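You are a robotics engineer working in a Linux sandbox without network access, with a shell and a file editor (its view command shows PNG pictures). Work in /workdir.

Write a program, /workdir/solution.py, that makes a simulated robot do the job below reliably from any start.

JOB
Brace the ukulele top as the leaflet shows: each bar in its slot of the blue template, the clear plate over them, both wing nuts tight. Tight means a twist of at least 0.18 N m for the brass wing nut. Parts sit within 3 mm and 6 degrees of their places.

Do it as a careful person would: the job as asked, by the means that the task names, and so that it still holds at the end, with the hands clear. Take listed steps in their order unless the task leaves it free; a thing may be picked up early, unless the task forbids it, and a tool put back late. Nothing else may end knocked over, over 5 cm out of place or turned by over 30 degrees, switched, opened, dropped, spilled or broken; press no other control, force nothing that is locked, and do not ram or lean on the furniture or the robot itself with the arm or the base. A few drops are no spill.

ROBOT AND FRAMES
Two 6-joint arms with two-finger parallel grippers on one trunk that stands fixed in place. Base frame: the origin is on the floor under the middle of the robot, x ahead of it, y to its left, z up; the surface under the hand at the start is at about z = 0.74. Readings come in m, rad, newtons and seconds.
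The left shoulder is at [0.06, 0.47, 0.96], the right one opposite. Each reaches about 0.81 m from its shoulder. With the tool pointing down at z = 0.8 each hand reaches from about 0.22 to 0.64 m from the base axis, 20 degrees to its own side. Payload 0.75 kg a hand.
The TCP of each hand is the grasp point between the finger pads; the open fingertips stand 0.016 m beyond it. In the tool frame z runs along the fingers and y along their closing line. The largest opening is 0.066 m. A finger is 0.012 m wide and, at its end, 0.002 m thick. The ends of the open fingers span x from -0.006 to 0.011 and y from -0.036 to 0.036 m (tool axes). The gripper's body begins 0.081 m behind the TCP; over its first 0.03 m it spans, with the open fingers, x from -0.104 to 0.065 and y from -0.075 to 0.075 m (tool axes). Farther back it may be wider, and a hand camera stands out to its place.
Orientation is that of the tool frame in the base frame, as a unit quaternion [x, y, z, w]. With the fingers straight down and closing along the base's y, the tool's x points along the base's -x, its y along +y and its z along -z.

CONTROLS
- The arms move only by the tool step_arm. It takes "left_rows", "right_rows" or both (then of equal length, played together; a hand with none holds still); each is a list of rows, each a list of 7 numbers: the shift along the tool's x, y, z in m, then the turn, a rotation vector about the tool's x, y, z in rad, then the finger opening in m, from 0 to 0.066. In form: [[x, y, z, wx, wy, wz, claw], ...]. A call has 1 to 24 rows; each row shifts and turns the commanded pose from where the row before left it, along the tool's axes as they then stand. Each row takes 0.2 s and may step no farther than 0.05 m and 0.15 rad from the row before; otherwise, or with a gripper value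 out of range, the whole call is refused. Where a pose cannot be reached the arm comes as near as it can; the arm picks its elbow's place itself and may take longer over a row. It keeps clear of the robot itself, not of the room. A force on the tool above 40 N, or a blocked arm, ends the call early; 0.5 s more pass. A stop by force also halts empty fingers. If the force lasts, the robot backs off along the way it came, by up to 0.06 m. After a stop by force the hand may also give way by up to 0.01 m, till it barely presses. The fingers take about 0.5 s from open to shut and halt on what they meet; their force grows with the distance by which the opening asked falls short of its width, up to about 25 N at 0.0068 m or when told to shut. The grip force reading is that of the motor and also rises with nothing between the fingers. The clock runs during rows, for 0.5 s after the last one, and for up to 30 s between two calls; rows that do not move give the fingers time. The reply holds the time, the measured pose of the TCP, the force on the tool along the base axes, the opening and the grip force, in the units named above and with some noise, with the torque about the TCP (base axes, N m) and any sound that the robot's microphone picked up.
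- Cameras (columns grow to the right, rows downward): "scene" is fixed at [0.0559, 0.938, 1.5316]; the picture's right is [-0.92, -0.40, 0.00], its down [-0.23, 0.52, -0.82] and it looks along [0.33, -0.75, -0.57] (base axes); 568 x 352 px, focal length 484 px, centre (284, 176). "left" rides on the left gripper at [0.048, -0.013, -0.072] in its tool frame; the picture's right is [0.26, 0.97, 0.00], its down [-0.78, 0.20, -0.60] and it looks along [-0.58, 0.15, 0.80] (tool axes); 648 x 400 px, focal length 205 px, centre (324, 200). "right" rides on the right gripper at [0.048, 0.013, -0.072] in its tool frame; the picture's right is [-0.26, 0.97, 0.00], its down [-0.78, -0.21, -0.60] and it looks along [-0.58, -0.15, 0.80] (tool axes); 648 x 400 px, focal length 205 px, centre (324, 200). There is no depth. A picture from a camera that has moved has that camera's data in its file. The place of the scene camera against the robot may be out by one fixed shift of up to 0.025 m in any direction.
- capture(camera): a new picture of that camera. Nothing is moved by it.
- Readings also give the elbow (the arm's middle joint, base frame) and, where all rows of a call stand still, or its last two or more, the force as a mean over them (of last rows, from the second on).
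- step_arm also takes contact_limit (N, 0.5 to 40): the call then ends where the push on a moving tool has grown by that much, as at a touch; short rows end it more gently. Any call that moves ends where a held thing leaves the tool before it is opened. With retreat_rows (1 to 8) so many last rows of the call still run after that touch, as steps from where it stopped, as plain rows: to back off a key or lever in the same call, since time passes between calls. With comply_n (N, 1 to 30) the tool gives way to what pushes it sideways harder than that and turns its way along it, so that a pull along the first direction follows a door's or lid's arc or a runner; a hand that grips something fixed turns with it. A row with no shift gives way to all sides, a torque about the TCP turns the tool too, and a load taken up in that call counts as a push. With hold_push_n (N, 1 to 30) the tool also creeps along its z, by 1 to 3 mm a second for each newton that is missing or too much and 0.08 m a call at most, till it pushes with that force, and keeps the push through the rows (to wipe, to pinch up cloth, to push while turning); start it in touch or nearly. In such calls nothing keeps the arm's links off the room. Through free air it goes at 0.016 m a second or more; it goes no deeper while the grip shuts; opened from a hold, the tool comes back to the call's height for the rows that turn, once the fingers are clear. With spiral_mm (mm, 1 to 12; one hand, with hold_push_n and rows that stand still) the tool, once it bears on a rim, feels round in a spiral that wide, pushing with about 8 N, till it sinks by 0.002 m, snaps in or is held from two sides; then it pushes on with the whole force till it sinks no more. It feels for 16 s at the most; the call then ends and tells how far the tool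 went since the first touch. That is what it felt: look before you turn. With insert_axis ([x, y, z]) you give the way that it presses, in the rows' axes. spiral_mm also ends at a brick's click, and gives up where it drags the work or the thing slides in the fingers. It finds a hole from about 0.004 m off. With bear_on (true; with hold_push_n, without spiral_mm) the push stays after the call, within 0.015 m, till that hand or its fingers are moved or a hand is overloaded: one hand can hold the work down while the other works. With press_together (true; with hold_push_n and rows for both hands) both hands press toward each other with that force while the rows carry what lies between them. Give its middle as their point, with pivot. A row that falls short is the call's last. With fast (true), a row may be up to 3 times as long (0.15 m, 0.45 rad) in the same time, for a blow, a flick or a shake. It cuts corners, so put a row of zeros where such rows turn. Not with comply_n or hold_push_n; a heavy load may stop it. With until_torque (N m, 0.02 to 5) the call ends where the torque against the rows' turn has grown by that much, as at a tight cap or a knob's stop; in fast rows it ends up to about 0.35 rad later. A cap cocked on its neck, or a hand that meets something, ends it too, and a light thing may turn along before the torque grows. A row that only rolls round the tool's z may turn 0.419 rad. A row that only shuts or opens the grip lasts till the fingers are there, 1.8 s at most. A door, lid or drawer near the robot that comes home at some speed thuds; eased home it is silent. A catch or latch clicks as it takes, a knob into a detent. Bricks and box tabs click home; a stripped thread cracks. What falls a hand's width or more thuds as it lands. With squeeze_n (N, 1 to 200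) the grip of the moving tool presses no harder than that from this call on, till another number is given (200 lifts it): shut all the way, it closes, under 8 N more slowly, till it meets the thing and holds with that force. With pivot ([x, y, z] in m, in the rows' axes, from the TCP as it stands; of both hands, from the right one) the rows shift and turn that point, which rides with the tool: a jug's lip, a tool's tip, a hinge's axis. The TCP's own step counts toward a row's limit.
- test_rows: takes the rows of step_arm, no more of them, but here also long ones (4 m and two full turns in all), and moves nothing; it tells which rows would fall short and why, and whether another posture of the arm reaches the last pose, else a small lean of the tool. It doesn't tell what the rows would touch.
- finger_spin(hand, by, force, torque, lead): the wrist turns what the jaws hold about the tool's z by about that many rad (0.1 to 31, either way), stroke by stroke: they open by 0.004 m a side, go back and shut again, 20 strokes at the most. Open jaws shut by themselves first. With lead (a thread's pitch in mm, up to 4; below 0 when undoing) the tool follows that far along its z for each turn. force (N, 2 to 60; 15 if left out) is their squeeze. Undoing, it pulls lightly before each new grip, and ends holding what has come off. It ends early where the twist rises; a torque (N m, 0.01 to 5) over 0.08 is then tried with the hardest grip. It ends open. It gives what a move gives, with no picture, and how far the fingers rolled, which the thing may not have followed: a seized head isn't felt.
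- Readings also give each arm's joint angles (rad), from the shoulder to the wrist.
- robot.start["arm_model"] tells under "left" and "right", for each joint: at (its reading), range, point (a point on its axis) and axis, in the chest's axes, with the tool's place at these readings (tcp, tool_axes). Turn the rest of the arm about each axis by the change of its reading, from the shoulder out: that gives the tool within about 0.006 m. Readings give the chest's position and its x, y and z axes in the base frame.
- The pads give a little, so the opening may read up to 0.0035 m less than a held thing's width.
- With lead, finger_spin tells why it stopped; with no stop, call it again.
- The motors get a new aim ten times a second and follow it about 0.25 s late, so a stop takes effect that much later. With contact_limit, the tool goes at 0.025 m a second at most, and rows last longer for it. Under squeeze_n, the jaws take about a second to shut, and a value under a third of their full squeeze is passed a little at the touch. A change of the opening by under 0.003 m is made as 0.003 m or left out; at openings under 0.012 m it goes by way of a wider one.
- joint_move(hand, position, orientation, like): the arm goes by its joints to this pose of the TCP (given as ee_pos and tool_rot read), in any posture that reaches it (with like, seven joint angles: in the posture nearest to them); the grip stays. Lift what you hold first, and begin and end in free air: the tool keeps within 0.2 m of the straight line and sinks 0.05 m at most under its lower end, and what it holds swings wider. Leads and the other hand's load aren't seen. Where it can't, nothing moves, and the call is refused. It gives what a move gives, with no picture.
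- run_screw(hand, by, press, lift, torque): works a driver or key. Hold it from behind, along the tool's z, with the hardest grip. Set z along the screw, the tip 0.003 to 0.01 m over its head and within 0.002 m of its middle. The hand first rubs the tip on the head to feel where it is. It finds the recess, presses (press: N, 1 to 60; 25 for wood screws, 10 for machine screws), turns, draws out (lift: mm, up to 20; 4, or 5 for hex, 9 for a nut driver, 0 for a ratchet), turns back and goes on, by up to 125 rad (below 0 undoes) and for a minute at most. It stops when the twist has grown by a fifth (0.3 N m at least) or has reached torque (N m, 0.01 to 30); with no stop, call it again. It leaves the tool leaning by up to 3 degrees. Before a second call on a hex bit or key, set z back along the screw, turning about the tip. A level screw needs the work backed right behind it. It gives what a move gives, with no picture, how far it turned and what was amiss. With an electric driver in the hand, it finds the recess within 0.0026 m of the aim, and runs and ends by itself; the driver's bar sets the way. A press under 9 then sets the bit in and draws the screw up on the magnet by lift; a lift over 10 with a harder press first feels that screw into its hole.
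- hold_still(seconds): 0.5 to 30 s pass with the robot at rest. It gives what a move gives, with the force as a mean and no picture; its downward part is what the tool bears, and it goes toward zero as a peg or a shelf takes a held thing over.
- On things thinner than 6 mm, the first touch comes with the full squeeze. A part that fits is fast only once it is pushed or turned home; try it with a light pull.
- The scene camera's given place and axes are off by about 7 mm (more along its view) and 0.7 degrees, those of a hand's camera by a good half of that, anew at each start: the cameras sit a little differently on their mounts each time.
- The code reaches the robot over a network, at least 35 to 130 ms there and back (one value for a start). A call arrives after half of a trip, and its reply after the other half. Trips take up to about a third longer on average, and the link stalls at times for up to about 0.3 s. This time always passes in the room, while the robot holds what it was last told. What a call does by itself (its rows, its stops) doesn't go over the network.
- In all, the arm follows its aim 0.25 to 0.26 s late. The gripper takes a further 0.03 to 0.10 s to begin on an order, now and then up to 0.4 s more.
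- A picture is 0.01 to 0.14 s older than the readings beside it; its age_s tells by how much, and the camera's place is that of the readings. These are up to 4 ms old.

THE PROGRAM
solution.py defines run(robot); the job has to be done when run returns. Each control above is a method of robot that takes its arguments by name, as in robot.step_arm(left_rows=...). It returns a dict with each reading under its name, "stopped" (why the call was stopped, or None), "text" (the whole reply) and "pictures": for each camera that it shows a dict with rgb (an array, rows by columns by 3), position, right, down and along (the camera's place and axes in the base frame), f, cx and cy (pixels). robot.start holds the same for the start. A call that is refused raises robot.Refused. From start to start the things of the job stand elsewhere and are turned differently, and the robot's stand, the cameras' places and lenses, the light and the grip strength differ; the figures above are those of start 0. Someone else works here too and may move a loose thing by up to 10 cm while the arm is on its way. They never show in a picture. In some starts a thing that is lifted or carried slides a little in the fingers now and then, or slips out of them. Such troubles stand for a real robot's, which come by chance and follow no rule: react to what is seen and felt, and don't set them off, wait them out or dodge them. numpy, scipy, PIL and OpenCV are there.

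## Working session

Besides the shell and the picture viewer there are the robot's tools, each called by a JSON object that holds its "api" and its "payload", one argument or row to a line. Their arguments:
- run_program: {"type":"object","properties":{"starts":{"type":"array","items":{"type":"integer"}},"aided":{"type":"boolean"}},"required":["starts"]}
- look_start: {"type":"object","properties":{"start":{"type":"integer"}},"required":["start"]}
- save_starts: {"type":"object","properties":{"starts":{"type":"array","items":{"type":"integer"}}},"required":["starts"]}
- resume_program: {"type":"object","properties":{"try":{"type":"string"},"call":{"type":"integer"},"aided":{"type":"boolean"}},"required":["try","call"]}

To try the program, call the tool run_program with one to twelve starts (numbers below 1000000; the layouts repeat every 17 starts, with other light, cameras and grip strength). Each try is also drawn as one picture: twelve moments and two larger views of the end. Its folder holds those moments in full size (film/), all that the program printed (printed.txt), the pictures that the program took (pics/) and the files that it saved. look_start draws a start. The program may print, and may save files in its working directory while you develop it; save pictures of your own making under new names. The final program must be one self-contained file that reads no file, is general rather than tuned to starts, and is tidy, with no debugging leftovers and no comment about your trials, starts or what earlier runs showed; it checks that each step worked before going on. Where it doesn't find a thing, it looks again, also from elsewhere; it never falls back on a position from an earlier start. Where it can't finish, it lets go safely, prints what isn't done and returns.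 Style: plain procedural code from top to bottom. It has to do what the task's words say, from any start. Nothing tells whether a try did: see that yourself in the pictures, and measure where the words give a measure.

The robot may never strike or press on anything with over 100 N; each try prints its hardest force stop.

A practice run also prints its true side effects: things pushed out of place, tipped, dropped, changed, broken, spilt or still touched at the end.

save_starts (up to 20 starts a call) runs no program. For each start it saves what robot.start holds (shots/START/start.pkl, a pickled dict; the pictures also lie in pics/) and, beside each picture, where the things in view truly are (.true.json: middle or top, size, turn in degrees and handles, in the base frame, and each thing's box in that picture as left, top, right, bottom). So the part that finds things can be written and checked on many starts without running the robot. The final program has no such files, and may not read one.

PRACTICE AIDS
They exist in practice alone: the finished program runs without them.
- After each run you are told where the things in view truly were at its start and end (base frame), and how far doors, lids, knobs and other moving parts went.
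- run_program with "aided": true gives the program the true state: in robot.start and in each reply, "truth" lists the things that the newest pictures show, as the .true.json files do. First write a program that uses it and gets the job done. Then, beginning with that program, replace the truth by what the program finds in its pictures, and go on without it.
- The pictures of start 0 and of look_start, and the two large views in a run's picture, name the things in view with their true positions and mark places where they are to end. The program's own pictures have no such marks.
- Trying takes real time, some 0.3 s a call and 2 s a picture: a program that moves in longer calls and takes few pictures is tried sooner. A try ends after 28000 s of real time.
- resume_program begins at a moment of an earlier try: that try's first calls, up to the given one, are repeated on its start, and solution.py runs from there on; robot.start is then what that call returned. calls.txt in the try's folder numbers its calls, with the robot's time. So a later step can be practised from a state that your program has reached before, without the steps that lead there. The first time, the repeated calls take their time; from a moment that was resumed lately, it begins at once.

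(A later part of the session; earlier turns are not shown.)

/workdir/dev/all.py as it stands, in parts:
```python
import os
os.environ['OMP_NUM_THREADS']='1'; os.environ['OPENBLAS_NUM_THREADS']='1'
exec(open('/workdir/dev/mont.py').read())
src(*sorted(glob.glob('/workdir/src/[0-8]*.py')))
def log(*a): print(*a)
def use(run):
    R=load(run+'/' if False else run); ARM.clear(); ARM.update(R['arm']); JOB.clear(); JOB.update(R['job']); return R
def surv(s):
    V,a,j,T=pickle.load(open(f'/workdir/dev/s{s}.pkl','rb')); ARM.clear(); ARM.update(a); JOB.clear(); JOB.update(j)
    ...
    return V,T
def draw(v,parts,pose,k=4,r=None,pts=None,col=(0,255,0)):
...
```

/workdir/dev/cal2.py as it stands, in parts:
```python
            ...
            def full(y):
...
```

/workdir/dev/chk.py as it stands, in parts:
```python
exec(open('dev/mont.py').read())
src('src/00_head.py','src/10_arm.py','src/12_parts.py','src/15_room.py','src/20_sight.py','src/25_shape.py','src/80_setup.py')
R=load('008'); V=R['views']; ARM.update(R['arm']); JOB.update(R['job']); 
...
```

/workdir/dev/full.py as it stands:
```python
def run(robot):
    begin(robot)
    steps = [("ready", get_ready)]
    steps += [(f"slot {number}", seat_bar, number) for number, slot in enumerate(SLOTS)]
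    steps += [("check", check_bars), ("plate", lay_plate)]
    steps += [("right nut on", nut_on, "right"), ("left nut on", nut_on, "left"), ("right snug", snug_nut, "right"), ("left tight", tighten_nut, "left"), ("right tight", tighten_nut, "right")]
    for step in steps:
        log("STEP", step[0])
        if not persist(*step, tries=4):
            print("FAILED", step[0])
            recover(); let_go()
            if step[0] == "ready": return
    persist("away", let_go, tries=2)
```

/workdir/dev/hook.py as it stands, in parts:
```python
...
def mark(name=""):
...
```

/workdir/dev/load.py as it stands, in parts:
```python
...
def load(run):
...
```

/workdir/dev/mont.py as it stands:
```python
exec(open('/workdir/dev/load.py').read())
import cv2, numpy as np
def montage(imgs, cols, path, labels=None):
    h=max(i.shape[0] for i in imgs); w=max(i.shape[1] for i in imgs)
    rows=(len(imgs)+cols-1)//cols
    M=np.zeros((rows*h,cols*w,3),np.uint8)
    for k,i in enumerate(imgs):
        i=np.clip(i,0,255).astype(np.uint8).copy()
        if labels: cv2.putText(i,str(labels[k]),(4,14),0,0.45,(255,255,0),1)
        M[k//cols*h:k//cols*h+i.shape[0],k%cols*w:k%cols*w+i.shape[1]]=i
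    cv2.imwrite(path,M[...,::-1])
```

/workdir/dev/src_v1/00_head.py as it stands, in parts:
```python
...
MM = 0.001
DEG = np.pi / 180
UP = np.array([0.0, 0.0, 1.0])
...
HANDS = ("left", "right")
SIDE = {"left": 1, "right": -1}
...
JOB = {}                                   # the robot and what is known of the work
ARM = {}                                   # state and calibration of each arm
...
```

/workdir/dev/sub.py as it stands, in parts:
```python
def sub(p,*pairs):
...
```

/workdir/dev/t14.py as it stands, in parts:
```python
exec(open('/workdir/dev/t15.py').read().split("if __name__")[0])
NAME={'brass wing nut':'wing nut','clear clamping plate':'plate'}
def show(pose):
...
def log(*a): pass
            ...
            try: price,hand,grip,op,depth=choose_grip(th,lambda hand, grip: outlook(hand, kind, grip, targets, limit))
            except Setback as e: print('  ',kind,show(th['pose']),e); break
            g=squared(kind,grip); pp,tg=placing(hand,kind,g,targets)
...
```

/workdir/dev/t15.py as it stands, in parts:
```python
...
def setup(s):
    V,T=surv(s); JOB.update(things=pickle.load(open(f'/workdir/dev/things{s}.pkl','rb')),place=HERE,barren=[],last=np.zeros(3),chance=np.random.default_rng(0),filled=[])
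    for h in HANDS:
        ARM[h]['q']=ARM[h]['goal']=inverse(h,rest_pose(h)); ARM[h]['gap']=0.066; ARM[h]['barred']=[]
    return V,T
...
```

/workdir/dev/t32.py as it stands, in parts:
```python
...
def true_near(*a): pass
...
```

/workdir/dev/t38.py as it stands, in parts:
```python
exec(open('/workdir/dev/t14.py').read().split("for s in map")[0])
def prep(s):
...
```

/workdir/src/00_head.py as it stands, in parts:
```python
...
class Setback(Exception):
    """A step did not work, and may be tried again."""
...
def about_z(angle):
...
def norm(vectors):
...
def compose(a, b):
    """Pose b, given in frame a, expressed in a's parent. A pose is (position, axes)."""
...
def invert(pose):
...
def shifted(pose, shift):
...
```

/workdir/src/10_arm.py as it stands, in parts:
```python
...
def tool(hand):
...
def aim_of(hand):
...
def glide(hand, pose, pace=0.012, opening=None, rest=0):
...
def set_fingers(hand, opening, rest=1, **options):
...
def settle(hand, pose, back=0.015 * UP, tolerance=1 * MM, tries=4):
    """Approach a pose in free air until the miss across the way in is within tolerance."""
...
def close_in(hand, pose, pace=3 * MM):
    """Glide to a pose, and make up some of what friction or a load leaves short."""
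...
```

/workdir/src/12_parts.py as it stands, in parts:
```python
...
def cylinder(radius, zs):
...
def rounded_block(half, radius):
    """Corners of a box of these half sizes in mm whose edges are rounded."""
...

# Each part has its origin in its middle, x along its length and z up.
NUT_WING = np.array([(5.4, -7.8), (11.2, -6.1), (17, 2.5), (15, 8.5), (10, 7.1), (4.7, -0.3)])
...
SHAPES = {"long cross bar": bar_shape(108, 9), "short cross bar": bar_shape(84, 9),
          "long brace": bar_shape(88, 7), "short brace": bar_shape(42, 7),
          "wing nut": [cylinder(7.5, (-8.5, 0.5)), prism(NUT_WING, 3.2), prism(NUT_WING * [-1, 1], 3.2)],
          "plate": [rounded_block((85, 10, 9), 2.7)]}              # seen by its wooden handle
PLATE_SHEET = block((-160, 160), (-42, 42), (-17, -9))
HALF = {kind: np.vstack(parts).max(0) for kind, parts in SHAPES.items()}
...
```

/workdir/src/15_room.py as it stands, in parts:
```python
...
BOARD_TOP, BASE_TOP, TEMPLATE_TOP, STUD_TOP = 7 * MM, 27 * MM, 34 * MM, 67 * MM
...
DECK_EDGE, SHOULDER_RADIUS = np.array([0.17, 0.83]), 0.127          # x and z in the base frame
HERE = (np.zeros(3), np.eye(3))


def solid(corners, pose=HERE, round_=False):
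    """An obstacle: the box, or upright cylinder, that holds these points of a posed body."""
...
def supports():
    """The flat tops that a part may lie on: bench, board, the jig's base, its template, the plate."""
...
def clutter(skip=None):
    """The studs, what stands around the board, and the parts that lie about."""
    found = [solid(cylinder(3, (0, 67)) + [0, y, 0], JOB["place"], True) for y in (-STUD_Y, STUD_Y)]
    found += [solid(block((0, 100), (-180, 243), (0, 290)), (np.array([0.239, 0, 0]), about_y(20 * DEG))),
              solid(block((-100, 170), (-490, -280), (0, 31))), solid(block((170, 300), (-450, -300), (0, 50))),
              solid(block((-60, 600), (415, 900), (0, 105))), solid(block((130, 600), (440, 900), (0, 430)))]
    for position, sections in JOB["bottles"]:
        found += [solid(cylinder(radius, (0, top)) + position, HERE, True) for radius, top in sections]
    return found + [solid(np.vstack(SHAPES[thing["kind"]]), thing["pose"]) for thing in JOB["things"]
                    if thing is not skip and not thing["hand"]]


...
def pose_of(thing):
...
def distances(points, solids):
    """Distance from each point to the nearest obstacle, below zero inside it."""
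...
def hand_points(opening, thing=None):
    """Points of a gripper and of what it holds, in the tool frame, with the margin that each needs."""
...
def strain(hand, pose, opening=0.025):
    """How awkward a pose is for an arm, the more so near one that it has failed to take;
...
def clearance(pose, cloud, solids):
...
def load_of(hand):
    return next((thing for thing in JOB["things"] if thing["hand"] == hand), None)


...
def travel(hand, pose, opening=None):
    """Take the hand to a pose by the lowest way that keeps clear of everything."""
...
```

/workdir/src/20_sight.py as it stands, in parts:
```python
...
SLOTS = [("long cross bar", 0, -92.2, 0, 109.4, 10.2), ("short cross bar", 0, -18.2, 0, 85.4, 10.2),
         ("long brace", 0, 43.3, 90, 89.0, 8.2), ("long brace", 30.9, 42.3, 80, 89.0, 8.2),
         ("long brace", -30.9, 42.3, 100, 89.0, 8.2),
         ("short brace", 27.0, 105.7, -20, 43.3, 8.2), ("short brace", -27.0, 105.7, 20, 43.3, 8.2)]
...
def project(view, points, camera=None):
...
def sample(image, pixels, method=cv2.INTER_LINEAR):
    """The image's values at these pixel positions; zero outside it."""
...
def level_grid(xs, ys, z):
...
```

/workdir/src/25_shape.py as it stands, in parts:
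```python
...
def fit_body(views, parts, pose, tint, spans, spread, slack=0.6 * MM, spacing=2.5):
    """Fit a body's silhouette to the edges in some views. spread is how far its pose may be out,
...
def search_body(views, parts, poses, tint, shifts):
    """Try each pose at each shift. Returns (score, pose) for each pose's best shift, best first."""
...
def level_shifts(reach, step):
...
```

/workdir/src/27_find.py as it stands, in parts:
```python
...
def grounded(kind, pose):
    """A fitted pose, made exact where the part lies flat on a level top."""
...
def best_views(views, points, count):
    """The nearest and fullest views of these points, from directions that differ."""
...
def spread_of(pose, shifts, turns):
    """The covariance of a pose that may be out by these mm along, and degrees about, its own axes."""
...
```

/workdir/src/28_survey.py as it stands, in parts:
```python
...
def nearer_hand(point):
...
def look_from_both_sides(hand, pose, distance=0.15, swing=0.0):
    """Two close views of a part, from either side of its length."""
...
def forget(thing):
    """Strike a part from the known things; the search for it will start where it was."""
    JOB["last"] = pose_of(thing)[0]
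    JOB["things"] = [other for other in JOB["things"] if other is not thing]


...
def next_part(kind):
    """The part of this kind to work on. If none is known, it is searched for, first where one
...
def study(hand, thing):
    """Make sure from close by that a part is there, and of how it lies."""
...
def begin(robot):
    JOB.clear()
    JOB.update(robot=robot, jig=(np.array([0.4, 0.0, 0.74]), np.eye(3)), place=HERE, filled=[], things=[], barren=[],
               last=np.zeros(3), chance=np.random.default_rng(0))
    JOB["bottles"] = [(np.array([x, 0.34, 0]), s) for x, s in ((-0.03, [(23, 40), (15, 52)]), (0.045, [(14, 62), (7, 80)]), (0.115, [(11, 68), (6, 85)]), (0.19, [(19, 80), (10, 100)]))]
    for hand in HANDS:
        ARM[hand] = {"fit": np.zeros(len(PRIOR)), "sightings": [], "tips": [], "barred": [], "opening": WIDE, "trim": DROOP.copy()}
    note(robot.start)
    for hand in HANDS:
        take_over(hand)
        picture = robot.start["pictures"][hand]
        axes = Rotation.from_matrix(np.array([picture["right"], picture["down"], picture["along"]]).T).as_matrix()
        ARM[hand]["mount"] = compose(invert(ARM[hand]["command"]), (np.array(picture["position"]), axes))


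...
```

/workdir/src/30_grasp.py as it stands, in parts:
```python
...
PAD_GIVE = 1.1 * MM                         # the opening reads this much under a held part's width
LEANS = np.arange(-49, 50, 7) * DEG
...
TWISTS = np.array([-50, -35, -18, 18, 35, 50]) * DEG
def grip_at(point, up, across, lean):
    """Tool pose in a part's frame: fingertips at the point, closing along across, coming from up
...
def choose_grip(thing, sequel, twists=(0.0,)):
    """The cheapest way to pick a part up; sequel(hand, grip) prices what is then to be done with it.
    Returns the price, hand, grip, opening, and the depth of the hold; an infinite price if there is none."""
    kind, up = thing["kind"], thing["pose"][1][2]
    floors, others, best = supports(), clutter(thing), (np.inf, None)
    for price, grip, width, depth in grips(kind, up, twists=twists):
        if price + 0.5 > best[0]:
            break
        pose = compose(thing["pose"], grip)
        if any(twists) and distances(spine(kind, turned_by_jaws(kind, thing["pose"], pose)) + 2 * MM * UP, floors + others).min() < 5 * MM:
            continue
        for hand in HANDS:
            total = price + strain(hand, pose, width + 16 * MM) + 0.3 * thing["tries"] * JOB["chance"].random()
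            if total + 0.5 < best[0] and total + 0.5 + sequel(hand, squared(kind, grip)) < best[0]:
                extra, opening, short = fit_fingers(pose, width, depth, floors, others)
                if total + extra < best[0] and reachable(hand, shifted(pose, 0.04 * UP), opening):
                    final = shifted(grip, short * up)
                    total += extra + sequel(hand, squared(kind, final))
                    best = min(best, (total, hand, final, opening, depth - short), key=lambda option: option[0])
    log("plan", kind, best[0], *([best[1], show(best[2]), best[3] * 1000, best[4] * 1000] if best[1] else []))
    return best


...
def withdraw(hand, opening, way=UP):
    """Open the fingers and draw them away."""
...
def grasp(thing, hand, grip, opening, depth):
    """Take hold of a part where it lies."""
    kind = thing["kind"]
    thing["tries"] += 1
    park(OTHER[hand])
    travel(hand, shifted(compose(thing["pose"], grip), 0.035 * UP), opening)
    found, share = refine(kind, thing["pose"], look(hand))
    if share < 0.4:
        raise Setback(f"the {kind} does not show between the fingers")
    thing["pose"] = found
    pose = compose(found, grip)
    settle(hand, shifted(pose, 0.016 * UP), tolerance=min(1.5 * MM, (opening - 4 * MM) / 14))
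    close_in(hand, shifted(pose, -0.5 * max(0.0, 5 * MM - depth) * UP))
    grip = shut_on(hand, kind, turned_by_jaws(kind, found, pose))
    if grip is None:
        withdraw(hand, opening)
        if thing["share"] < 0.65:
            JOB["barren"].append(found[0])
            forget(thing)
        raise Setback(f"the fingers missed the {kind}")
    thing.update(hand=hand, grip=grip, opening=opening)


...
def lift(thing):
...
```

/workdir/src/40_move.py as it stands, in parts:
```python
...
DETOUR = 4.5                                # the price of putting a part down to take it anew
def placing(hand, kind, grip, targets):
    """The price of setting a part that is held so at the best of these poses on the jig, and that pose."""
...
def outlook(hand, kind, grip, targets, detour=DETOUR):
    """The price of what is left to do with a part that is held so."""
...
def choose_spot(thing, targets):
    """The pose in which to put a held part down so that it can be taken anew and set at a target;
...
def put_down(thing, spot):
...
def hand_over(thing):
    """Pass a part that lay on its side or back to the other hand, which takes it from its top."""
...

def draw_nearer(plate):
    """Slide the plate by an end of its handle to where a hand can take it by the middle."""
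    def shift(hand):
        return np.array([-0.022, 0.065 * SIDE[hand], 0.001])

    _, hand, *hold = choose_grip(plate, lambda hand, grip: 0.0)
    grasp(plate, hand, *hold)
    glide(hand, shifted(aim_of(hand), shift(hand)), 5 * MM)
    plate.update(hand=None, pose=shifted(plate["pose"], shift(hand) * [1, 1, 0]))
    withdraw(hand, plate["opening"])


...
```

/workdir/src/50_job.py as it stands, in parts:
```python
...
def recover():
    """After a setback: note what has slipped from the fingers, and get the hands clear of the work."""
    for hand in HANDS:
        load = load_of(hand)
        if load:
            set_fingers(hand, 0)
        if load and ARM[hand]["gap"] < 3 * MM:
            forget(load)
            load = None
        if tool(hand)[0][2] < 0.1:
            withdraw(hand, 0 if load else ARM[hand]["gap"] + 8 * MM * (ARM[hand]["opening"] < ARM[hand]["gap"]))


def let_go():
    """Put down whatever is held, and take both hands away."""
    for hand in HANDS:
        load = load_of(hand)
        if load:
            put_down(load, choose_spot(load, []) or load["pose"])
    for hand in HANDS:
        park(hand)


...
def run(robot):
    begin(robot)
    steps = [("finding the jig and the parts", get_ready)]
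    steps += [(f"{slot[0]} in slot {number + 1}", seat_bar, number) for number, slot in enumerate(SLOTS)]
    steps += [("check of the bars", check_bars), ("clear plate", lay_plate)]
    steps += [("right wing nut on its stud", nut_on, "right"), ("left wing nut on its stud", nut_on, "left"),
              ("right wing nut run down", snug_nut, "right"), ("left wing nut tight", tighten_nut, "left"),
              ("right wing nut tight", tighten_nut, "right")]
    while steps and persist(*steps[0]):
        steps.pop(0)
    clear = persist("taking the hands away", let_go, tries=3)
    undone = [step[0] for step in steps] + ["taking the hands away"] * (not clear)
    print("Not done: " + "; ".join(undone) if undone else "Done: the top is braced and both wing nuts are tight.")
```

```bash
cd /workdir && python3 - <<'E'
import pickle,numpy as np
s=pickle.load(open('shots/4/start.pkl','rb'))
m=s['arm_model']['left']
print(str(m)[:1500])
E
```

```text
{'at': [0.71262, 0.14329, 0.0, 1.39661, 0.00227, 1.61792, 0.71017], 'range': [[-3.05433, 3.05433], [-1.81514, 1.22173], [0.0, 0.0], [0.03491, 3.10669], [-3.05433, 3.05433], [-1.8326, 2.19911], [-3.05433, 3.05433]], 'point': [[0.06, 0.47, -0.0481], [0.06, 0.47, 0.0], [0.06, 0.47, 0.0], [0.137, 0.4035, 0.2884], [0.2883, 0.2727, 0.2946], [0.3639, 0.2074, 0.2977], [0.3624, 0.2083, 0.193]], 'axis': [[0.0, 0.0, -1.0], [0.6539, 0.7566, 0.0], [0.0, 0.0, 0.0], [0.6539, 0.7566, 0.0], [-0.7562, 0.6536, -0.0309], [0.6539, 0.7566, -0.0023], [0.0138, -0.0089, 0.9999]], 'slides': [False, False, False, False, False, False, False], 'tcp': [0.3612, 0.2092, 0.098], 'tool_axes': [[-0.9999, 0.0017, 0.013], [0.0019, 1.0, 0.0088], [-0.013, 0.0089, -0.9999]]}
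```

```bash
cd /workdir && cat > /tmp/e5.py <<'E'
exec(open('/workdir/dev/sub.py').read())
S='/workdir/src/'
sub(S+'12_parts.py',
('''# Each part has its origin''','''def bottle_shape(radius, height):
    cap = cylinder(0.57 * radius, (0.3 * height, 0.5 * height))
    return [np.vstack([cylinder(radius, (-0.5 * height, 0.17 * height)), cap[:len(cap) // 2]]), cap]


# Each part has its origin'''),
('''          "plate": [rounded_block((85, 10, 9), 2.7)]}              # seen by its wooden handle
''','''          "plate": [rounded_block((85, 10, 9), 2.7)],              # seen by its wooden handle
          "wax bottle": bottle_shape(23, 52), "oil bottle": bottle_shape(14, 80),
          "cleaner bottle": bottle_shape(11, 85), "polish bottle": bottle_shape(19, 100)}
'''))
sub(S+'15_room.py',
('''    for position, sections in JOB["bottles"]:
        found += [solid(cylinder(radius, (0, top)) + position, HERE, True) for radius, top in sections]
''','''    found += [solid(part, bottle["pose"], True) for bottle in JOB["bottles"] for part in SHAPES[bottle["kind"]]
              if bottle is not skip and not bottle["hand"]]
'''),
('''    return next((thing for thing in JOB["things"] if thing["hand"] == hand), None)''','''    return next((thing for thing in JOB["things"] + JOB["bottles"] if thing["hand"] == hand), None)'''),
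('''HERE = (np.zeros(3), np.eye(3))
''','''BOTTLE_ROW = {"wax bottle": -0.03, "oil bottle": 0.045, "cleaner bottle": 0.115, "polish bottle": 0.19}
HERE = (np.zeros(3), np.eye(3))
'''))
s=open(S+'28_survey.py').read()
a=s.index('    JOB["bottles"] = ['); b=s.index('    for hand in HANDS:\n        ARM[hand] = {')
s=s[:a]+'''    JOB["bottles"] = [{"kind": kind, "pose": (np.array([x, 0.34, HALF[kind][2]]), np.eye(3)), "hand": None, "home": None}
                      for kind, x in BOTTLE_ROW.items()]
'''+s[b:]
open(S+'28_survey.py','w').write(s)
sub(S+'28_survey.py',('''    JOB["last"] = pose_of(thing)[0]
''','''    JOB["last"], thing["hand"] = pose_of(thing)[0], None
'''))
s=open(S+'40_move.py').read()
a=s.index('def draw_nearer')
s=s[:a]+'''def take_bottle(bottle, places):
    """Lift a bottle by its cap, so that it can be stood, unturned, at the first possible of these places.
    Returns that place."""
    kind, hand, tint = bottle["kind"], nearer_hand(bottle["pose"][0]), np.zeros(4)
    views = look_from_both_sides(hand, bottle["pose"], 0.19, np.pi / 4)
    _, start = search_body(views, SHAPES[kind], [bottle["pose"]], tint, level_shifts(24 * MM, 1.5 * MM))[0]
    pose, share, _ = fit_body(views, SHAPES[kind], start, tint, (4, 3, 2, 2), spread_of(start, (4, 4, 1), (0.3, 0.3, 0.1)))
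    log("bottle", share, show(pose), true_near("guitar polish bottle", pose[0]))
    if share < 0.3:
        raise Setback(f"the {kind} is not to be seen")
    bottle["pose"] = np.r_[pose[0][:2], HALF[kind][2]], np.eye(3)
    cap = SHAPES[kind][1].max(0)
    holds = [grip_at(0.68 * cap[2] * UP, UP, about_z(heading * DEG)[:, 0], lean) for heading in range(0, 360, 20) for lean in LEANS[3:-3]]
    opening, solids = 2 * cap[0] + 20 * MM, supports() + clutter(bottle)
    for place in places:
        def price(grip):
            ends = [compose((end, np.eye(3)), grip) for end in (bottle["pose"][0], place)]
            return 3 * grip[1][2, 2] + sum(strain(hand, end, opening) + strain(hand, shifted(end, 0.06 * UP), opening)
                                           + 100 * (clearance(end, hand_points(opening), solids) < 2 * MM) for end in ends)

        grip = min(holds, key=price)
        if price(grip) < 10:
            break
    else:
        raise Setback(f"the {kind} cannot be moved")
    hold = compose(bottle["pose"], grip)
    log("bottle plan", price(grip), show(hold), place * 1000)
    travel(hand, shifted(hold, 0.045 * UP), opening)
    settle(hand, shifted(hold, 0.024 * UP), tolerance=1.5 * MM)
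    close_in(hand, hold)
    set_fingers(hand, 0)
    log("bottle gap", ARM[hand]["gap"] * 1000)
    if abs(ARM[hand]["gap"] + PAD_GIVE - 2 * cap[0]) > 5 * MM:
        withdraw(hand, opening)
        raise Setback(f"the fingers missed the cap of the {kind}")
    bottle.update(hand=hand, grip=compose(invert(bottle["pose"]), tool(hand)), home=bottle["home"] or bottle["pose"])
    glide(hand, shifted(hold, 0.03 * UP), 5 * MM)
    return place


def stand_bottle(bottle, place):
    hand, pose = bottle["hand"], compose((place, np.eye(3)), bottle["grip"])
    travel(hand, shifted(pose, 0.025 * UP))
    settle(hand, shifted(pose, 7 * MM * UP), 0.01 * UP, 1.5 * MM, 3)
    close_in(hand, shifted(pose, -1 * MM * UP), 2 * MM)
    bottle.update(hand=None, pose=(place, np.eye(3)))
    withdraw(hand, ARM[hand]["gap"] + 20 * MM)
    mark("bottle stood")


def return_bottles():
    for bottle in JOB["bottles"]:
        if bottle["home"]:
            stand_bottle(bottle, take_bottle(bottle, [bottle["home"][0]]))
            bottle["home"] = None


def shove(thing, twists, shift):
    """Shut the jaws on a part by any grip at all, which may turn it, slide it a little, and let go."""
    _, hand, *hold = choose_grip(thing, lambda hand, grip: 0.0, twists)
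    if hand is None:
        forget(thing)
        raise Setback(f"neither hand can get at the {thing['kind']}")
    grasp(thing, hand, *hold)
    glide(hand, shifted(aim_of(hand), shift * [1, SIDE[hand], 1]), 5 * MM)
    thing.update(hand=None, pose=grounded(thing["kind"], pose_of(thing)))
    withdraw(hand, hold[1])


def make_room(thing):
    """For a part that no hand can take as it is: set aside the bottle next to it, or else turn the part."""
    bottle = min(JOB["bottles"], key=lambda bottle: norm(bottle["pose"][0] - thing["pose"][0]))
    if bottle["home"] or norm(bottle["pose"][0] - thing["pose"][0]) > 0.11:
        return shove(thing, TWISTS, np.zeros(3))
    half = HALF[bottle["kind"]]
    places = level_grid(np.arange(-0.1, 0.2, 0.015), np.arange(0.34, 0.4, 0.015), half[2]).reshape(-1, 3)
    places = places[distances(places * [1, 1, 0.3], clutter(bottle)) > half[0] + 10 * MM]
    stand_bottle(bottle, take_bottle(bottle, sorted(places, key=lambda place: -norm(place - thing["pose"][0]))))


def pick_up(thing, targets, limit):
    """Lift a part by the grip that best suits its targets, after making room for that if need be."""
    kind = thing["kind"]
    for attempt in range(4):
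        study(nearer_hand(thing["pose"][0]), thing)
        price, hand, *hold = choose_grip(thing, lambda hand, grip: outlook(hand, kind, grip, targets, limit))
        if kind == "plate" and price > 5.5 and not attempt and thing["pose"][0][2] < BASE_TOP:
            shove(thing, [0.0], np.array([-0.022, 0.065, 0.001]))
        elif hand is None:
            make_room(thing)
        else:
            grasp(thing, hand, *hold)
            return lift(thing)
    raise Setback(f"neither hand can get at the {kind}")


def bring(kind, targets):
    """Get a part of this kind into a hand, so held that it can be set at one of these poses on the
    jig. Returns the part and that pose."""
    thing = next_part(kind)
    for detours in range(5):
        limit = DETOUR * (1 + detours + 2 * (kind == "plate"))
        if not thing["hand"]:
            pick_up(thing, targets, limit)
        price, target = placing(thing["hand"], kind, thing["grip"], targets)
        log("held", kind, price)
        if price < limit + 1 and not thing.get("regrip"):
            return thing, target
        spot = choose_spot(thing, targets)
        if spot is None and kind not in ("plate", "wing nut"):
            mark("before hand-over")
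            hand_over(thing)
            spot = choose_spot(thing, targets)
        put_down(thing, spot or thing["pose"])
    raise Setback(f"no good hold on the {kind} was found")
'''
open(S+'40_move.py','w').write(s)
sub(S+'30_grasp.py',('thing.update(hand=hand, grip=grip, opening=opening)','thing.update(hand=hand, grip=grip)'))
sub(S+'50_job.py',
('''        if tool(hand)[0][2] < 0.1:''','''        if load and "bottle" in load["kind"]:
            stand_bottle(load, load["pose"][0])
        elif tool(hand)[0][2] < 0.1:'''),
('''            put_down(load, choose_spot(load, []) or load["pose"])
''','''            put_down(load, choose_spot(load, []) or load["pose"])
    return_bottles()
'''),
('''    steps += [(f"{slot[0]} in slot {number + 1}", seat_bar, number) for number, slot in enumerate(SLOTS)]
    steps += [("check of the bars", check_bars), ''','''    steps += [(f"{slot[0]} in slot {number + 1}", seat_bar, number) for number, slot in enumerate(SLOTS)]
    steps += [("bottles back in place", return_bottles), ("check of the bars", check_bars), '''))
sub('/workdir/dev/full.py',('[("check", check_bars)','[("bottles", return_bottles), ("check", check_bars)'))
sub('/workdir/dev/t15.py',("    for h in HANDS:\n        ARM[h]['q']","    JOB['bottles'] = [{'kind': kind, 'pose': (np.array([x, 0.34, HALF[kind][2]]), np.eye(3)), 'hand': None, 'home': None} for kind, x in BOTTLE_ROW.items()]\n    for h in HANDS:\n        ARM[h]['q']"))
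sub('/workdir/dev/t14.py',("""            except Setback as e: print('  ',kind,show(th['pose']),e); break""","""            except ValueError as e: print('  ',kind,show(th['pose']),'NO GRIP'); break"""))
E
python3 /tmp/e5.py; (python3 dev/t14.py 1 2 5 6 7 > /tmp/a.txt 2>&1 & python3 dev/t14.py 8 9 13 14 16 > /tmp/b.txt 2>&1; wait); cut -c1-230 /tmp/a.txt /tmp/b.txt
```

```text
LAYOUT 1 [ 0.438 -0.011  0.74 ] []
  long cross bar (205,238,14 y90 p0 r0) left price 8.3 place inf grip (47,3,14 y180 p-0 r-166) op 28 d 7.3 4.3s -> spot (-83,-60,34 y90 p0 r0) tool 0.0 1.3s
     long cross bar (-83,-60,34 y90 p0 r0) right price 1.0 place 0.1 grip (1,0,15 y180 p-7 r180) op 25 d 8.5 1.6s
  short cross bar (160,238,14 y90 p0 r0) left price 6.2 place inf grip (21,2,13 y179 p7 r-173) op 27 d 8.5 7.5s -> spot (-83,-40,34 y90 p0 r0) tool 7.0 0.8s
     short cross bar (-83,-40,34 y90 p0 r0) right price 1.3 place 0.2 grip (-7,0,14 y0 p14 r180) op 25 d 8.5 1.5s
  plate (176,-1,24 y90 p0 r0) right price 11.6 place 3.2 grip (-44,3,17 y-162 p-30 r-147) op 36 d 3.7 5.1s DRAW
     draw 6.393219272360055 right (-80,3,16 y-169 p-26 r-157) 0.006218181818181817
     plate (154,-66,24 y90 p0 r0) right price 3.6 place 0.4 grip (-11,1,11 y7 p27 r164) op 40 d 10.0 0.9s
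  wing nut (126,-262,6 y155 p0 r-125) right price 13.0 place inf grip (8,-11,-14 y34 p27 r-56) op 27 d 5.5 2.1s -> spot (-83,-220,18 y-175 p22 r-27) tool 56.0 3.0s
     wing nut (-83,-220,16 y-175 p0 r0) right price 10.4 place inf grip (0,0,10 y0 p0 r180) op 31 d 6.0 0.7s -> spot (-83,-20,36 y-90 p0 r0) tool 0.0 1.8s
        wing nut (-83,-20,36 y-90 p0 r0) left price 1.6 place 0.1 grip (-1,0,12 y180 p-14 r180) op 31 d 6.0 0.3s
LAYOUT 2 [0.455 0.09  0.74 ] []
  long brace (107,312,4 y-4 p0 r-90) left price 18.7 place inf grip (-29,-15,-3 y-0 p0 r-76) op 18 d 2.3 7.3s
      meet (-83,-111,146 y-150 p17 r-58) g2 (18,0,16 y0 p-14 r180) 5.1s -> spot (-83,-60,34 y-90 p0 r0) tool 14.0 1.5s
     long brace (-83,-60,34 y-90 p0 r0) left price 1.1 place 0.0 grip (1,0,15 y180 p-7 r180) op 23 d 8.5 2.0s
  plate (175,-1,24 y90 p0 r0) left price 5.4 place 0.8 grip (23,3,16 y-11 p-26 r157) op 41 d 6.2 1.4s
  wing nut (178,-219,16 y95 p0 r0) right price 8.5 place inf grip (0,9,13 y-90 p28 r-180) op 50 d 5.0 0.4s -> spot (-83,-120,36 y90 p0 r0) tool 28.0 1.0s
     wing nut (-83,-120,36 y90 p0 r0) right price 1.5 place 0.1 grip (1,0,11 y180 p-7 r180) op 31 d 6.0 0.3s
  wing nut (-50,-215,16 y132 p0 r0) right price 5.9 place inf grip (0,0,10 y180 p0 r180) op 31 d 6.0 0.4s -> spot (-83,-100,36 y90 p0 r0) tool 0.0 1.1s
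     wing nut (-83,-100,36 y90 p0 r0) left price 1.5 place 0.0 grip (5,0,10 y180 p7 r180) op 31 d 6.0 0.2s
LAYOUT 5 [0.42  0.013 0.74 ] []
  long cross bar (204,242,14 y90 p0 r0) left price 6.6 place inf grip (38,2,15 y179 p7 r-173) op 27 d 7.3 3.1s -> spot (-83,-60,34 y90 p0 r0) tool 7.0 0.8s
     long cross bar (-83,-60,34 y90 p0 r0) right price 1.0 place 0.0 grip (3,0,14 y180 p0 r180) op 25 d 8.5 0.8s
  plate (177,1,24 y90 p0 r0) right price 4.3 place 1.0 grip (-31,1,10 y10 p34 r163) op 40 d 10.0 0.8s
  wing nut (59,-262,6 y1 p0 r125) right price 13.9 place inf grip (5,11,-14 y175 p-5 r-48) op 23 d 5.5 2.2s -> spot (-43,-200,18 y89 p4 r34) tool 56.0 2.5s
     wing nut (-43,-200,16 y89 p0 r0) right price 10.3 place inf grip (0,0,10 y180 p0 r180) op 31 d 6.0 0.7s -> spot (-83,-20,36 y90 p0 r0) tool 0.0 1.5s
        wing nut (-83,-20,36 y90 p0 r0) left price 1.5 place 0.0 grip (5,0,10 y180 p7 r180) op 31 d 6.0 0.5s
LAYOUT 6 [0.31  0.043 0.74 ] []
  long brace (142,303,14 y0 p-0 r-109) left price 17.7 place inf grip (3,-10,-5 y180 p0 r62) op 25 d 4.4 20.4s
      meet (-68,-49,142 y58 p-31 r-70) g2 (-37,0,16 y180 p-21 r180) 4.2s -> spot (117,-180,14 y90 p0 r0) tool 21.0 1.5s
     long brace (117,-180,14 y90 p0 r0) right price 1.2 place 0.2 grip (-5,0,14 y0 p7 r180) op 23 d 8.5 2.6s
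  wing nut (-13,-262,6 y4 p0 r125) right price 13.9 place inf grip (7,11,-14 y170 p-9 r-49) op 23 d 5.5 2.9s -> spot (-43,-200,18 y-92 p8 r33) tool 56.0 3.9s
     wing nut (-43,-200,16 y-92 p0 r0) right price 10.4 place inf grip (0,0,10 y0 p0 r180) op 31 d 6.0 0.6s -> spot (-83,-40,36 y-90 p0 r0) tool 0.0 1.8s
        wing nut (-83,-40,36 y-90 p0 r0) left price 1.4 place 0.0 grip (0,0,10 y180 p0 r180) op 31 d 6.0 0.3s
LAYOUT 7 [ 0.404 -0.038  0.74 ] []
  long cross bar (207,238,14 y90 p0 r0) left price 6.1 place inf grip (-1,2,14 y-1 p-7 r173) op 27 d 8.5 3.2s -> spot (-83,-60,34 y90 p0 r0) tool 7.0 0.8s
     long cross bar (-83,-60,34 y90 p0 r0) right price 1.0 place 0.0 grip (3,0,14 y180 p0 r180) op 25 d 8.5 0.8s
  long brace (-133,253,7 y106 p0 r180) left price 14.0 place inf grip (5,0,-12 y0 p-35 r0) op 23 d 8.5 3.4s
      meet (21,29,157 y-165 p-58 r-65) g2 (-34,0,14 y0 p21 r180) 5.9s -> spot (117,-180,14 y90 p0 r0) tool 21.0 1.0s
     long brace (117,-180,14 y90 p0 r0) right price 1.3 place 0.2 grip (-5,0,14 y0 p7 r180) op 23 d 8.5 1.9s
  plate (175,-1,24 y90 p0 r0) right price 3.7 place 0.8 grip (-29,1,11 y7 p27 r164) op 40 d 10.0 0.9s
  wing nut (170,-232,16 y108 p0 r0) right price 6.1 place inf grip (0,0,10 y180 p0 r180) op 31 d 6.0 0.3s -> spot (-83,-20,36 y90 p0 r0) tool 0.0 1.3s
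     wing nut (-83,-20,36 y90 p0 r0) left price 1.5 place 0.0 grip (-1,0,11 y0 p-7 r180) op 31 d 6.0 0.3s
LAYOUT 8 [ 0.371 -0.054  0.74 ] []
  long cross bar (207,237,14 y90 p0 r0) left price 6.0 place inf grip (-1,2,14 y-1 p-7 r173) op 27 d 8.5 6.3s -> spot (117,100,14 y90 p0 r0) tool 7.0 0.9s
     long cross bar (117,100,14 y90 p0 r0) right price 3.3 place 0.6 grip (-14,0,17 y180 p-21 r180) op 19 d 7.3 6.1s
  short cross bar (161,237,14 y90 p0 r0) left price 4.8 place 1.9 grip (-17,2,13 y3 p21 r173) op 21 d 8.5 7.2s
LAYOUT 9 [0.482 0.091 0.74 ] []
  long cross bar (209,237,14 y90 p0 r0) left price 4.0 place 0.8 grip (-7,3,13 y3 p14 r166) op 28 d 7.3 2.7s
  plate (176,-1,24 y90 p0 r0) left price 4.1 place 0.8 grip (29,1,11 y173 p27 r-164) op 40 d 10.0 1.2s
  wing nut (176,-260,6 y-0 p0 r125) right price 15.9 place inf grip (-5,13,-15 y-158 p18 r-52) op 27 d 4.4 1.3s -> spot (-3,-220,14 y0 p0 r90) tool 28.0 3.2s
     wing nut (-3,-220,14 y0 p0 r90) right price 15.9 place inf grip (0,14,7 y-90 p55 r-180) op 50 d 5.0 0.8s -> spot (-83,-80,36 y90 p0 r0) tool 55.0 2.3s
        wing nut (-83,-80,36 y90 p0 r0) left price 1.5 place 0.0 grip (-1,0,11 y0 p-7 r180) op 31 d 6.0 0.3s
LAYOUT 13 [ 0.37  -0.006  0.74 ] []
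  long cross bar (208,238,14 y90 p0 r0) left price 5.8 place inf grip (3,2,13 y180 p-0 r-173) op 27 d 8.5 6.3s -> spot (-83,-60,34 y90 p0 r0) tool 0.0 0.8s
     long cross bar (-83,-60,34 y90 p0 r0) right price 1.0 place 0.0 grip (3,0,14 y180 p0 r180) op 25 d 8.5 0.9s
  long brace (254,328,7 y-67 p0 r0) left price 2.6 place 0.0 grip (-1,0,15 y0 p-7 r180) op 17 d 8.5 4.4s
  wing nut (-27,-261,6 y-0 p0 r125) right price 13.7 place inf grip (3,11,-14 y-180 p0 r-48) op 23 d 5.5 2.4s -> spot (157,-120,18 y180 p0 r34) tool 56.0 2.8s
     wing nut (157,-120,16 y180 p0 r0) right price 1.5 place 0.0 grip (5,0,10 y180 p7 r180) op 31 d 6.0 0.3s
  wing nut (-89,-253,7 y-1 p19 r90) right price 11.6 place inf grip (5,18,-4 y-26 p-0 r90) op 25 d 5.5 2.1s -> spot (37,-200,14 y0 p0 r90) tool 26.0 4.7s
     wing nut (37,-200,14 y0 p0 r90) right price 16.0 place inf grip (0,14,7 y-90 p55 r-180) op 50 d 5.0 1.5s -> spot (-3,-200,17 y-90 p0 r14) tool 41.0 4.9s
        wing nut (-3,-200,16 y-90 p0 r0) right price 14.9 place inf grip (0,0,10 y0 p0 r180) op 31 d 6.0 0.5s -> spot (-83,-20,36 y-90 p0 r0) tool 0.0 1.4s
           wing nut (-83,-20,36 y-90 p0 r0) left price 1.4 place 0.0 grip (1,0,11 y180 p-7 r180) op 31 d 6.0 0.2s
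LAYOUT 14 [0.408 0.092 0.74 ] []
  wing nut (201,-255,8 y-174 p0 r-90) right price 11.9 place inf grip (5,-19,-4 y28 p-0 r-90) op 25 d 5.5 1.5s -> spot (-83,-200,14 y90 p0 r-90) tool 28.0 3.1s
     wing nut (-83,-200,14 y90 p0 r-90) right price 14.8 place inf grip (0,-13,10 y90 p41 r180) op 50 d 5.0 1.0s -> spot (-43,-200,16 y-90 p0 r0) tool 41.0 3.7s
        wing nut (-43,-200,16 y-90 p0 r0) right price 14.9 place inf grip (0,0,10 y0 p0 r180) op 31 d 6.0 0.6s -> spot (-83,-100,36 y-90 p0 r0) tool 0.0 1.3s
           wing nut (-83,-100,36 y-90 p0 r0) left price 1.4 place 0.0 grip (1,0,11 y180 p-7 r180) op 31 d 6.0 0.4s
LAYOUT 16 [0.467 0.08  0.74 ] []
  long cross bar (206,238,14 y90 p0 r0) left price 4.5 place 1.1 grip (-1,3,15 y-177 p-14 r-166) op 28 d 7.3 3.0s
  plate (175,-1,24 y90 p0 r0) left price 5.3 place 0.4 grip (5,3,16 y-11 p-26 r157) op 41 d 6.2 2.0s
  wing nut (140,-256,7 y4 p-18 r89) right price 12.4 place inf grip (-8,17,-6 y-141 p2 r-84) op 21 d 5.5 1.8s -> spot (-43,-200,18 y50 p-21 r28) tool 56.0 2.9s
     wing nut (-43,-200,16 y50 p0 r0) right price 10.4 place inf grip (0,0,10 y180 p0 r180) op 31 d 6.0 0.5s -> spot (-83,-100,36 y90 p0 r0) tool 0.0 1.3s
        wing nut (-83,-100,36 y90 p0 r0) left price 1.5 place 0.0 grip (5,0,10 y180 p7 r180) op 31 d 6.0 0.2s
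```

```bash
cd /workdir && awk '/STEP slot 4/{f=1} /STEP slot 5/{f=0} f' runs/017_start36/log.txt | grep -v -E "calib|candidate|stops so far| down |stroke|twist" | cut -c1-200 | sed -n 1,22p
```

```text
[434 1064s] STEP slot 4
[438 1073s] study long brace (33.2,40.8,35.0 y-98.6 p-1.7 r15.1) 0.608 (32,42,36 y80 T0)
[442 1084s] study long brace (34.9,41.7,30.7 y-99.5 p-0.9 r8.6) 0.677 (32,42,36 y80 T0)
[442 1084s] plan long brace 5.633 left (-3.5,2.6,19.9 y0.0 p0.0 r173.0) 18.532 2.417
[444 1120s] refine long brace (31.1,42.7,28.5 y-100.2 p-1.3 r5.3) 0.72 [-3.83  1.04 -2.15] (32,42,36 y80 T0)
[449 1130s] gap long brace 5.7 [-1.41  0.83 -3.67] [-6.3  5.3 11.9]
[452 1133s]   slid? 0.636 [-0.16  0.09 -5.99  7.52 53.92 -6.63]
[452 1133s] grip long brace 0.614 [-0.29  0.66 -1.39 52.45 -0.11  3.74] (31.4,43.3,65.3 y-100.4 p-1.5 r1.4) (32,42,71 y80 T2)
[452 1133s] held long brace 1.915
[454 1140s]   slid? 0.662 [ 0.42 -0.03 -0.09 -5.9  47.55 -5.39]
[454 1140s] grip long brace 0.682 [ 0.46 -0.08 -0.19 -1.73  8.69  0.66] (-45.9,41.4,55.6 y100.1 p0.9 r-0.1) (-47,41,62 y-80 T3)
[454 1140s] aim (1.4,0.0,0.2 y-0.1 p0.1 r0.0) (1,0,37 y-90 T0)
[458 1149s]   above [-2.02 -0.37  6.56] (-3.0,1.6,20.6 y0.2 p-0.3 r177.1)
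[466 1173s] seated? 4 0.712 [1.3  0.47 4.73] [0.22 0.49] (-29,41,38 y-80 T3) (-28.9,42.4,36.4 y99.9 p0.0 r0.0)
[470 1183s] seated? 4 0.695 [1.41 0.66 5.03] [0.51 0.22 0.49 0.19] (-29,41,38 y-80 T3) (-29.0,42.3,36.4 y99.9 p0.0 r0.0)
[470 1183s] SETBACK slot 4 the long brace did not drop into its slot
[476 1195s] study long brace (-28.9,41.0,38.3 y100.3 p-3.2 r2.4) 0.738 (-29,41,38 y-80 T3)
[476 1195s] plan long brace 1.267 left (-5.1,0.0,14.0 y180.0 p0.0 r180.0) 23.0 8.5
[478 1202s] refine long brace (-30.0,42.7,36.4 y100.2 p-3.0 r5.5) 0.877 [-1.1   1.68 -1.87] (-29,41,38 y-80 T3)
[484 1214s] gap long brace 5.7 [-1.15 -0.37 -0.69] [ 0.3 -0.2  5. ]
[488 1219s]   slid? 0.504 [  0.15   0.04  -2.51  -2.57 -10.53  -1.1 ]
[488 1219s] grip long brace 0.511 [-0.15  0.32 -0.51 10.82 -1.76 -1.9 ] (-28.7,43.3,77.2 y100.4 p-2.7 r4.8) (-28,42,80 y-80 T6)
```

```bash
cd /workdir && grep -v -E "calib|candidate|stops so far| down |stroke|twist" runs/017_start36/log.txt | grep -n -E "spot long brace|STEP" | head; grep -v -E "calib|candidate|stops so far| down |stroke|twist" runs/017_start36/log.txt | awk '/meeting/{f=1} f' | cut -c1-200 | sed -n 1,24p
```

```text
1:[0 0s] STEP ready
3:[65 158s] STEP slot 0
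15:[93 237s] STEP slot 1
39:[153 370s] STEP slot 2
92:[296 727s] STEP slot 3
143:[434 1064s] STEP slot 4
171:[501 1256s] STEP slot 5
184:[525 1316s] STEP slot 6
237:[666 1668s] STEP check
267:[802 2042s] spot long brace inf None
[802 2042s] meeting 1.054 (-87.3,-111.0,149.8 y-151.2 p24.2 r-59.7) (15.6,0.0,14.9 y0.0 p-7.0 r-180.0) (-32.7,-17.3,0.0 y7.6 p-1.1 r-87.0)
[805 2055s]   slid? 0.587 [   2.2     0.38    1.51   -0.91 -109.55   19.12]
[805 2055s] grip long brace 0.495 [ -0.46   0.25   0.88   7.25 -12.67  -4.82] (-88.8,-110.2,146.7 y-151.0 p23.3 r-59.9) (-92,-114,145 y-147 T59)
[807 2061s] offered 0.239 (-89.3,-109.7,145.3 y-150.9 p23.4 r-60.1) (-83.3,-108.7,142.2 y-150.8 p22.5 r-57.2) (-92,-114,143 y-147 T59)
[807 2061s] MARK offered
[813 2073s] gap long brace 6.0 [ 1.48 -1.89  0.97] [0.5 0.1 2. ]
[817 2080s]   slid? 0.537 [   4.      0.07    3.34   -7.25 -104.7    -3.7 ]
[817 2080s] grip long brace 0.521 [  5.16   0.44  -1.87 -15.17 -13.34  -8.35] (-93.3,-112.5,147.4 y-151.4 p22.6 r-61.0) (-94,-109,144 y-155 T61)
[817 2080s] spot long brace 1.299 (-82.2,-80.7,33.5 y-90.1 p0.0 r0.0)
[819 2088s]   slid? 0.424 [ -0.82   0.44  -1.48 -26.64 -99.66  14.42]
[819 2088s] grip long brace 0.326 [ -1.01   0.4    0.5  -14.75  10.37  18.69] (-85.7,-79.3,57.7 y-90.9 p0.4 r-1.8) (-85,-78,54 y-91 T4)
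[832 2120s] study long brace (-81.3,-82.7,33.6 y-90.6 p0.4 r178.8) 0.358 (-81,-74,34 y-90 T0)
[836 2129s] study long brace (-86.5,-95.5,26.6 y-90.1 p-0.3 r-92.2) 0.354 (-81,-74,34 y-90 T0)
[836 2129s] SETBACK check the long brace is not where it was seen
[844 2164s] seated? 0 0.917 [0.13 0.56 0.34] [0.37 0.35 0.42] (1,-93,36 y180 T0) (0.8,-93.1,36.4 y-0.1 p0.0 r0.0)
[844 2164s] seated? 1 0.896 [0.37 0.58 0.64] [0.34 0.6  0.43] (1,-19,36 y180 T0) (0.9,-19.1,36.4 y-0.1 p0.0 r0.0)
[844 2164s] seated? 2 0.858 [1.28 0.39 0.53] [0.27 0.3  0.48 0.55] (2,44,36 y-90 T0) (1.1,42.4,36.4 y89.9 p0.0 r0.0)
[966 2517s] study long brace (-89.3,-116.2,32.0 y89.7 p-0.0 r-0.1) 0.514 (-81,-74,34 y-90 T0)
[970 2527s] study long brace (-89.2,-116.2,31.0 y89.8 p0.0 r-1.1) 0.538 (-81,-74,34 y-90 T0)
[970 2527s] plan long brace 1.27 left (7.2,0.0,13.9 y180.0 p14.0 r180.0) 23.0 8.5
[973 2550s] refine long brace (-81.7,-109.7,33.6 y89.4 p0.1 r-0.1) 0.428 [7.53 6.44 0.14] (-81,-74,34 y-90 T0)
[977 2560s] gap long brace 5.7 [-0.15 -0.91  0.74] [-0.2 -1.3  4.1]
[981 2565s]   slid? 0.395 [ -2.92   0.24  -8.05 -29.17 325.04 -14.5 ]
[981 2565s] grip long brace 0.343 [-2.44  1.65 -2.38 72.07  8.97 37.57] (-82.2,-108.0,78.3 y88.1 p-0.4 r-4.7) (-79,-74,77 y-91 T0)
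```

```bash
cd /workdir && cat > dev/t41.py <<'E'
exec(open('dev/all.py').read())
V,T=surv(7)
ims=[]
g=level_grid(np.arange(-0.2,-0.06,0.0005),np.arange(-0.1,0.34,0.0005),0.0)
for p in ([-0.13,0.25,0],[-0.13,0.05,0]):
  for v in best_views(V,np.array(p)+np.outer(np.linspace(-.05,.05,5),[0,1,0]),2):
    im=sample(v['rgb'],project(v,g)).copy()
    for x in (-0.137,-0.16,-0.11): im[int((x+0.2)/0.0005),::6]=(0,255,0)
    ims.append(im)
montage(ims,1,'/tmp/m.png')
E
python3 dev/t41.py
```

```text
(no output)
```

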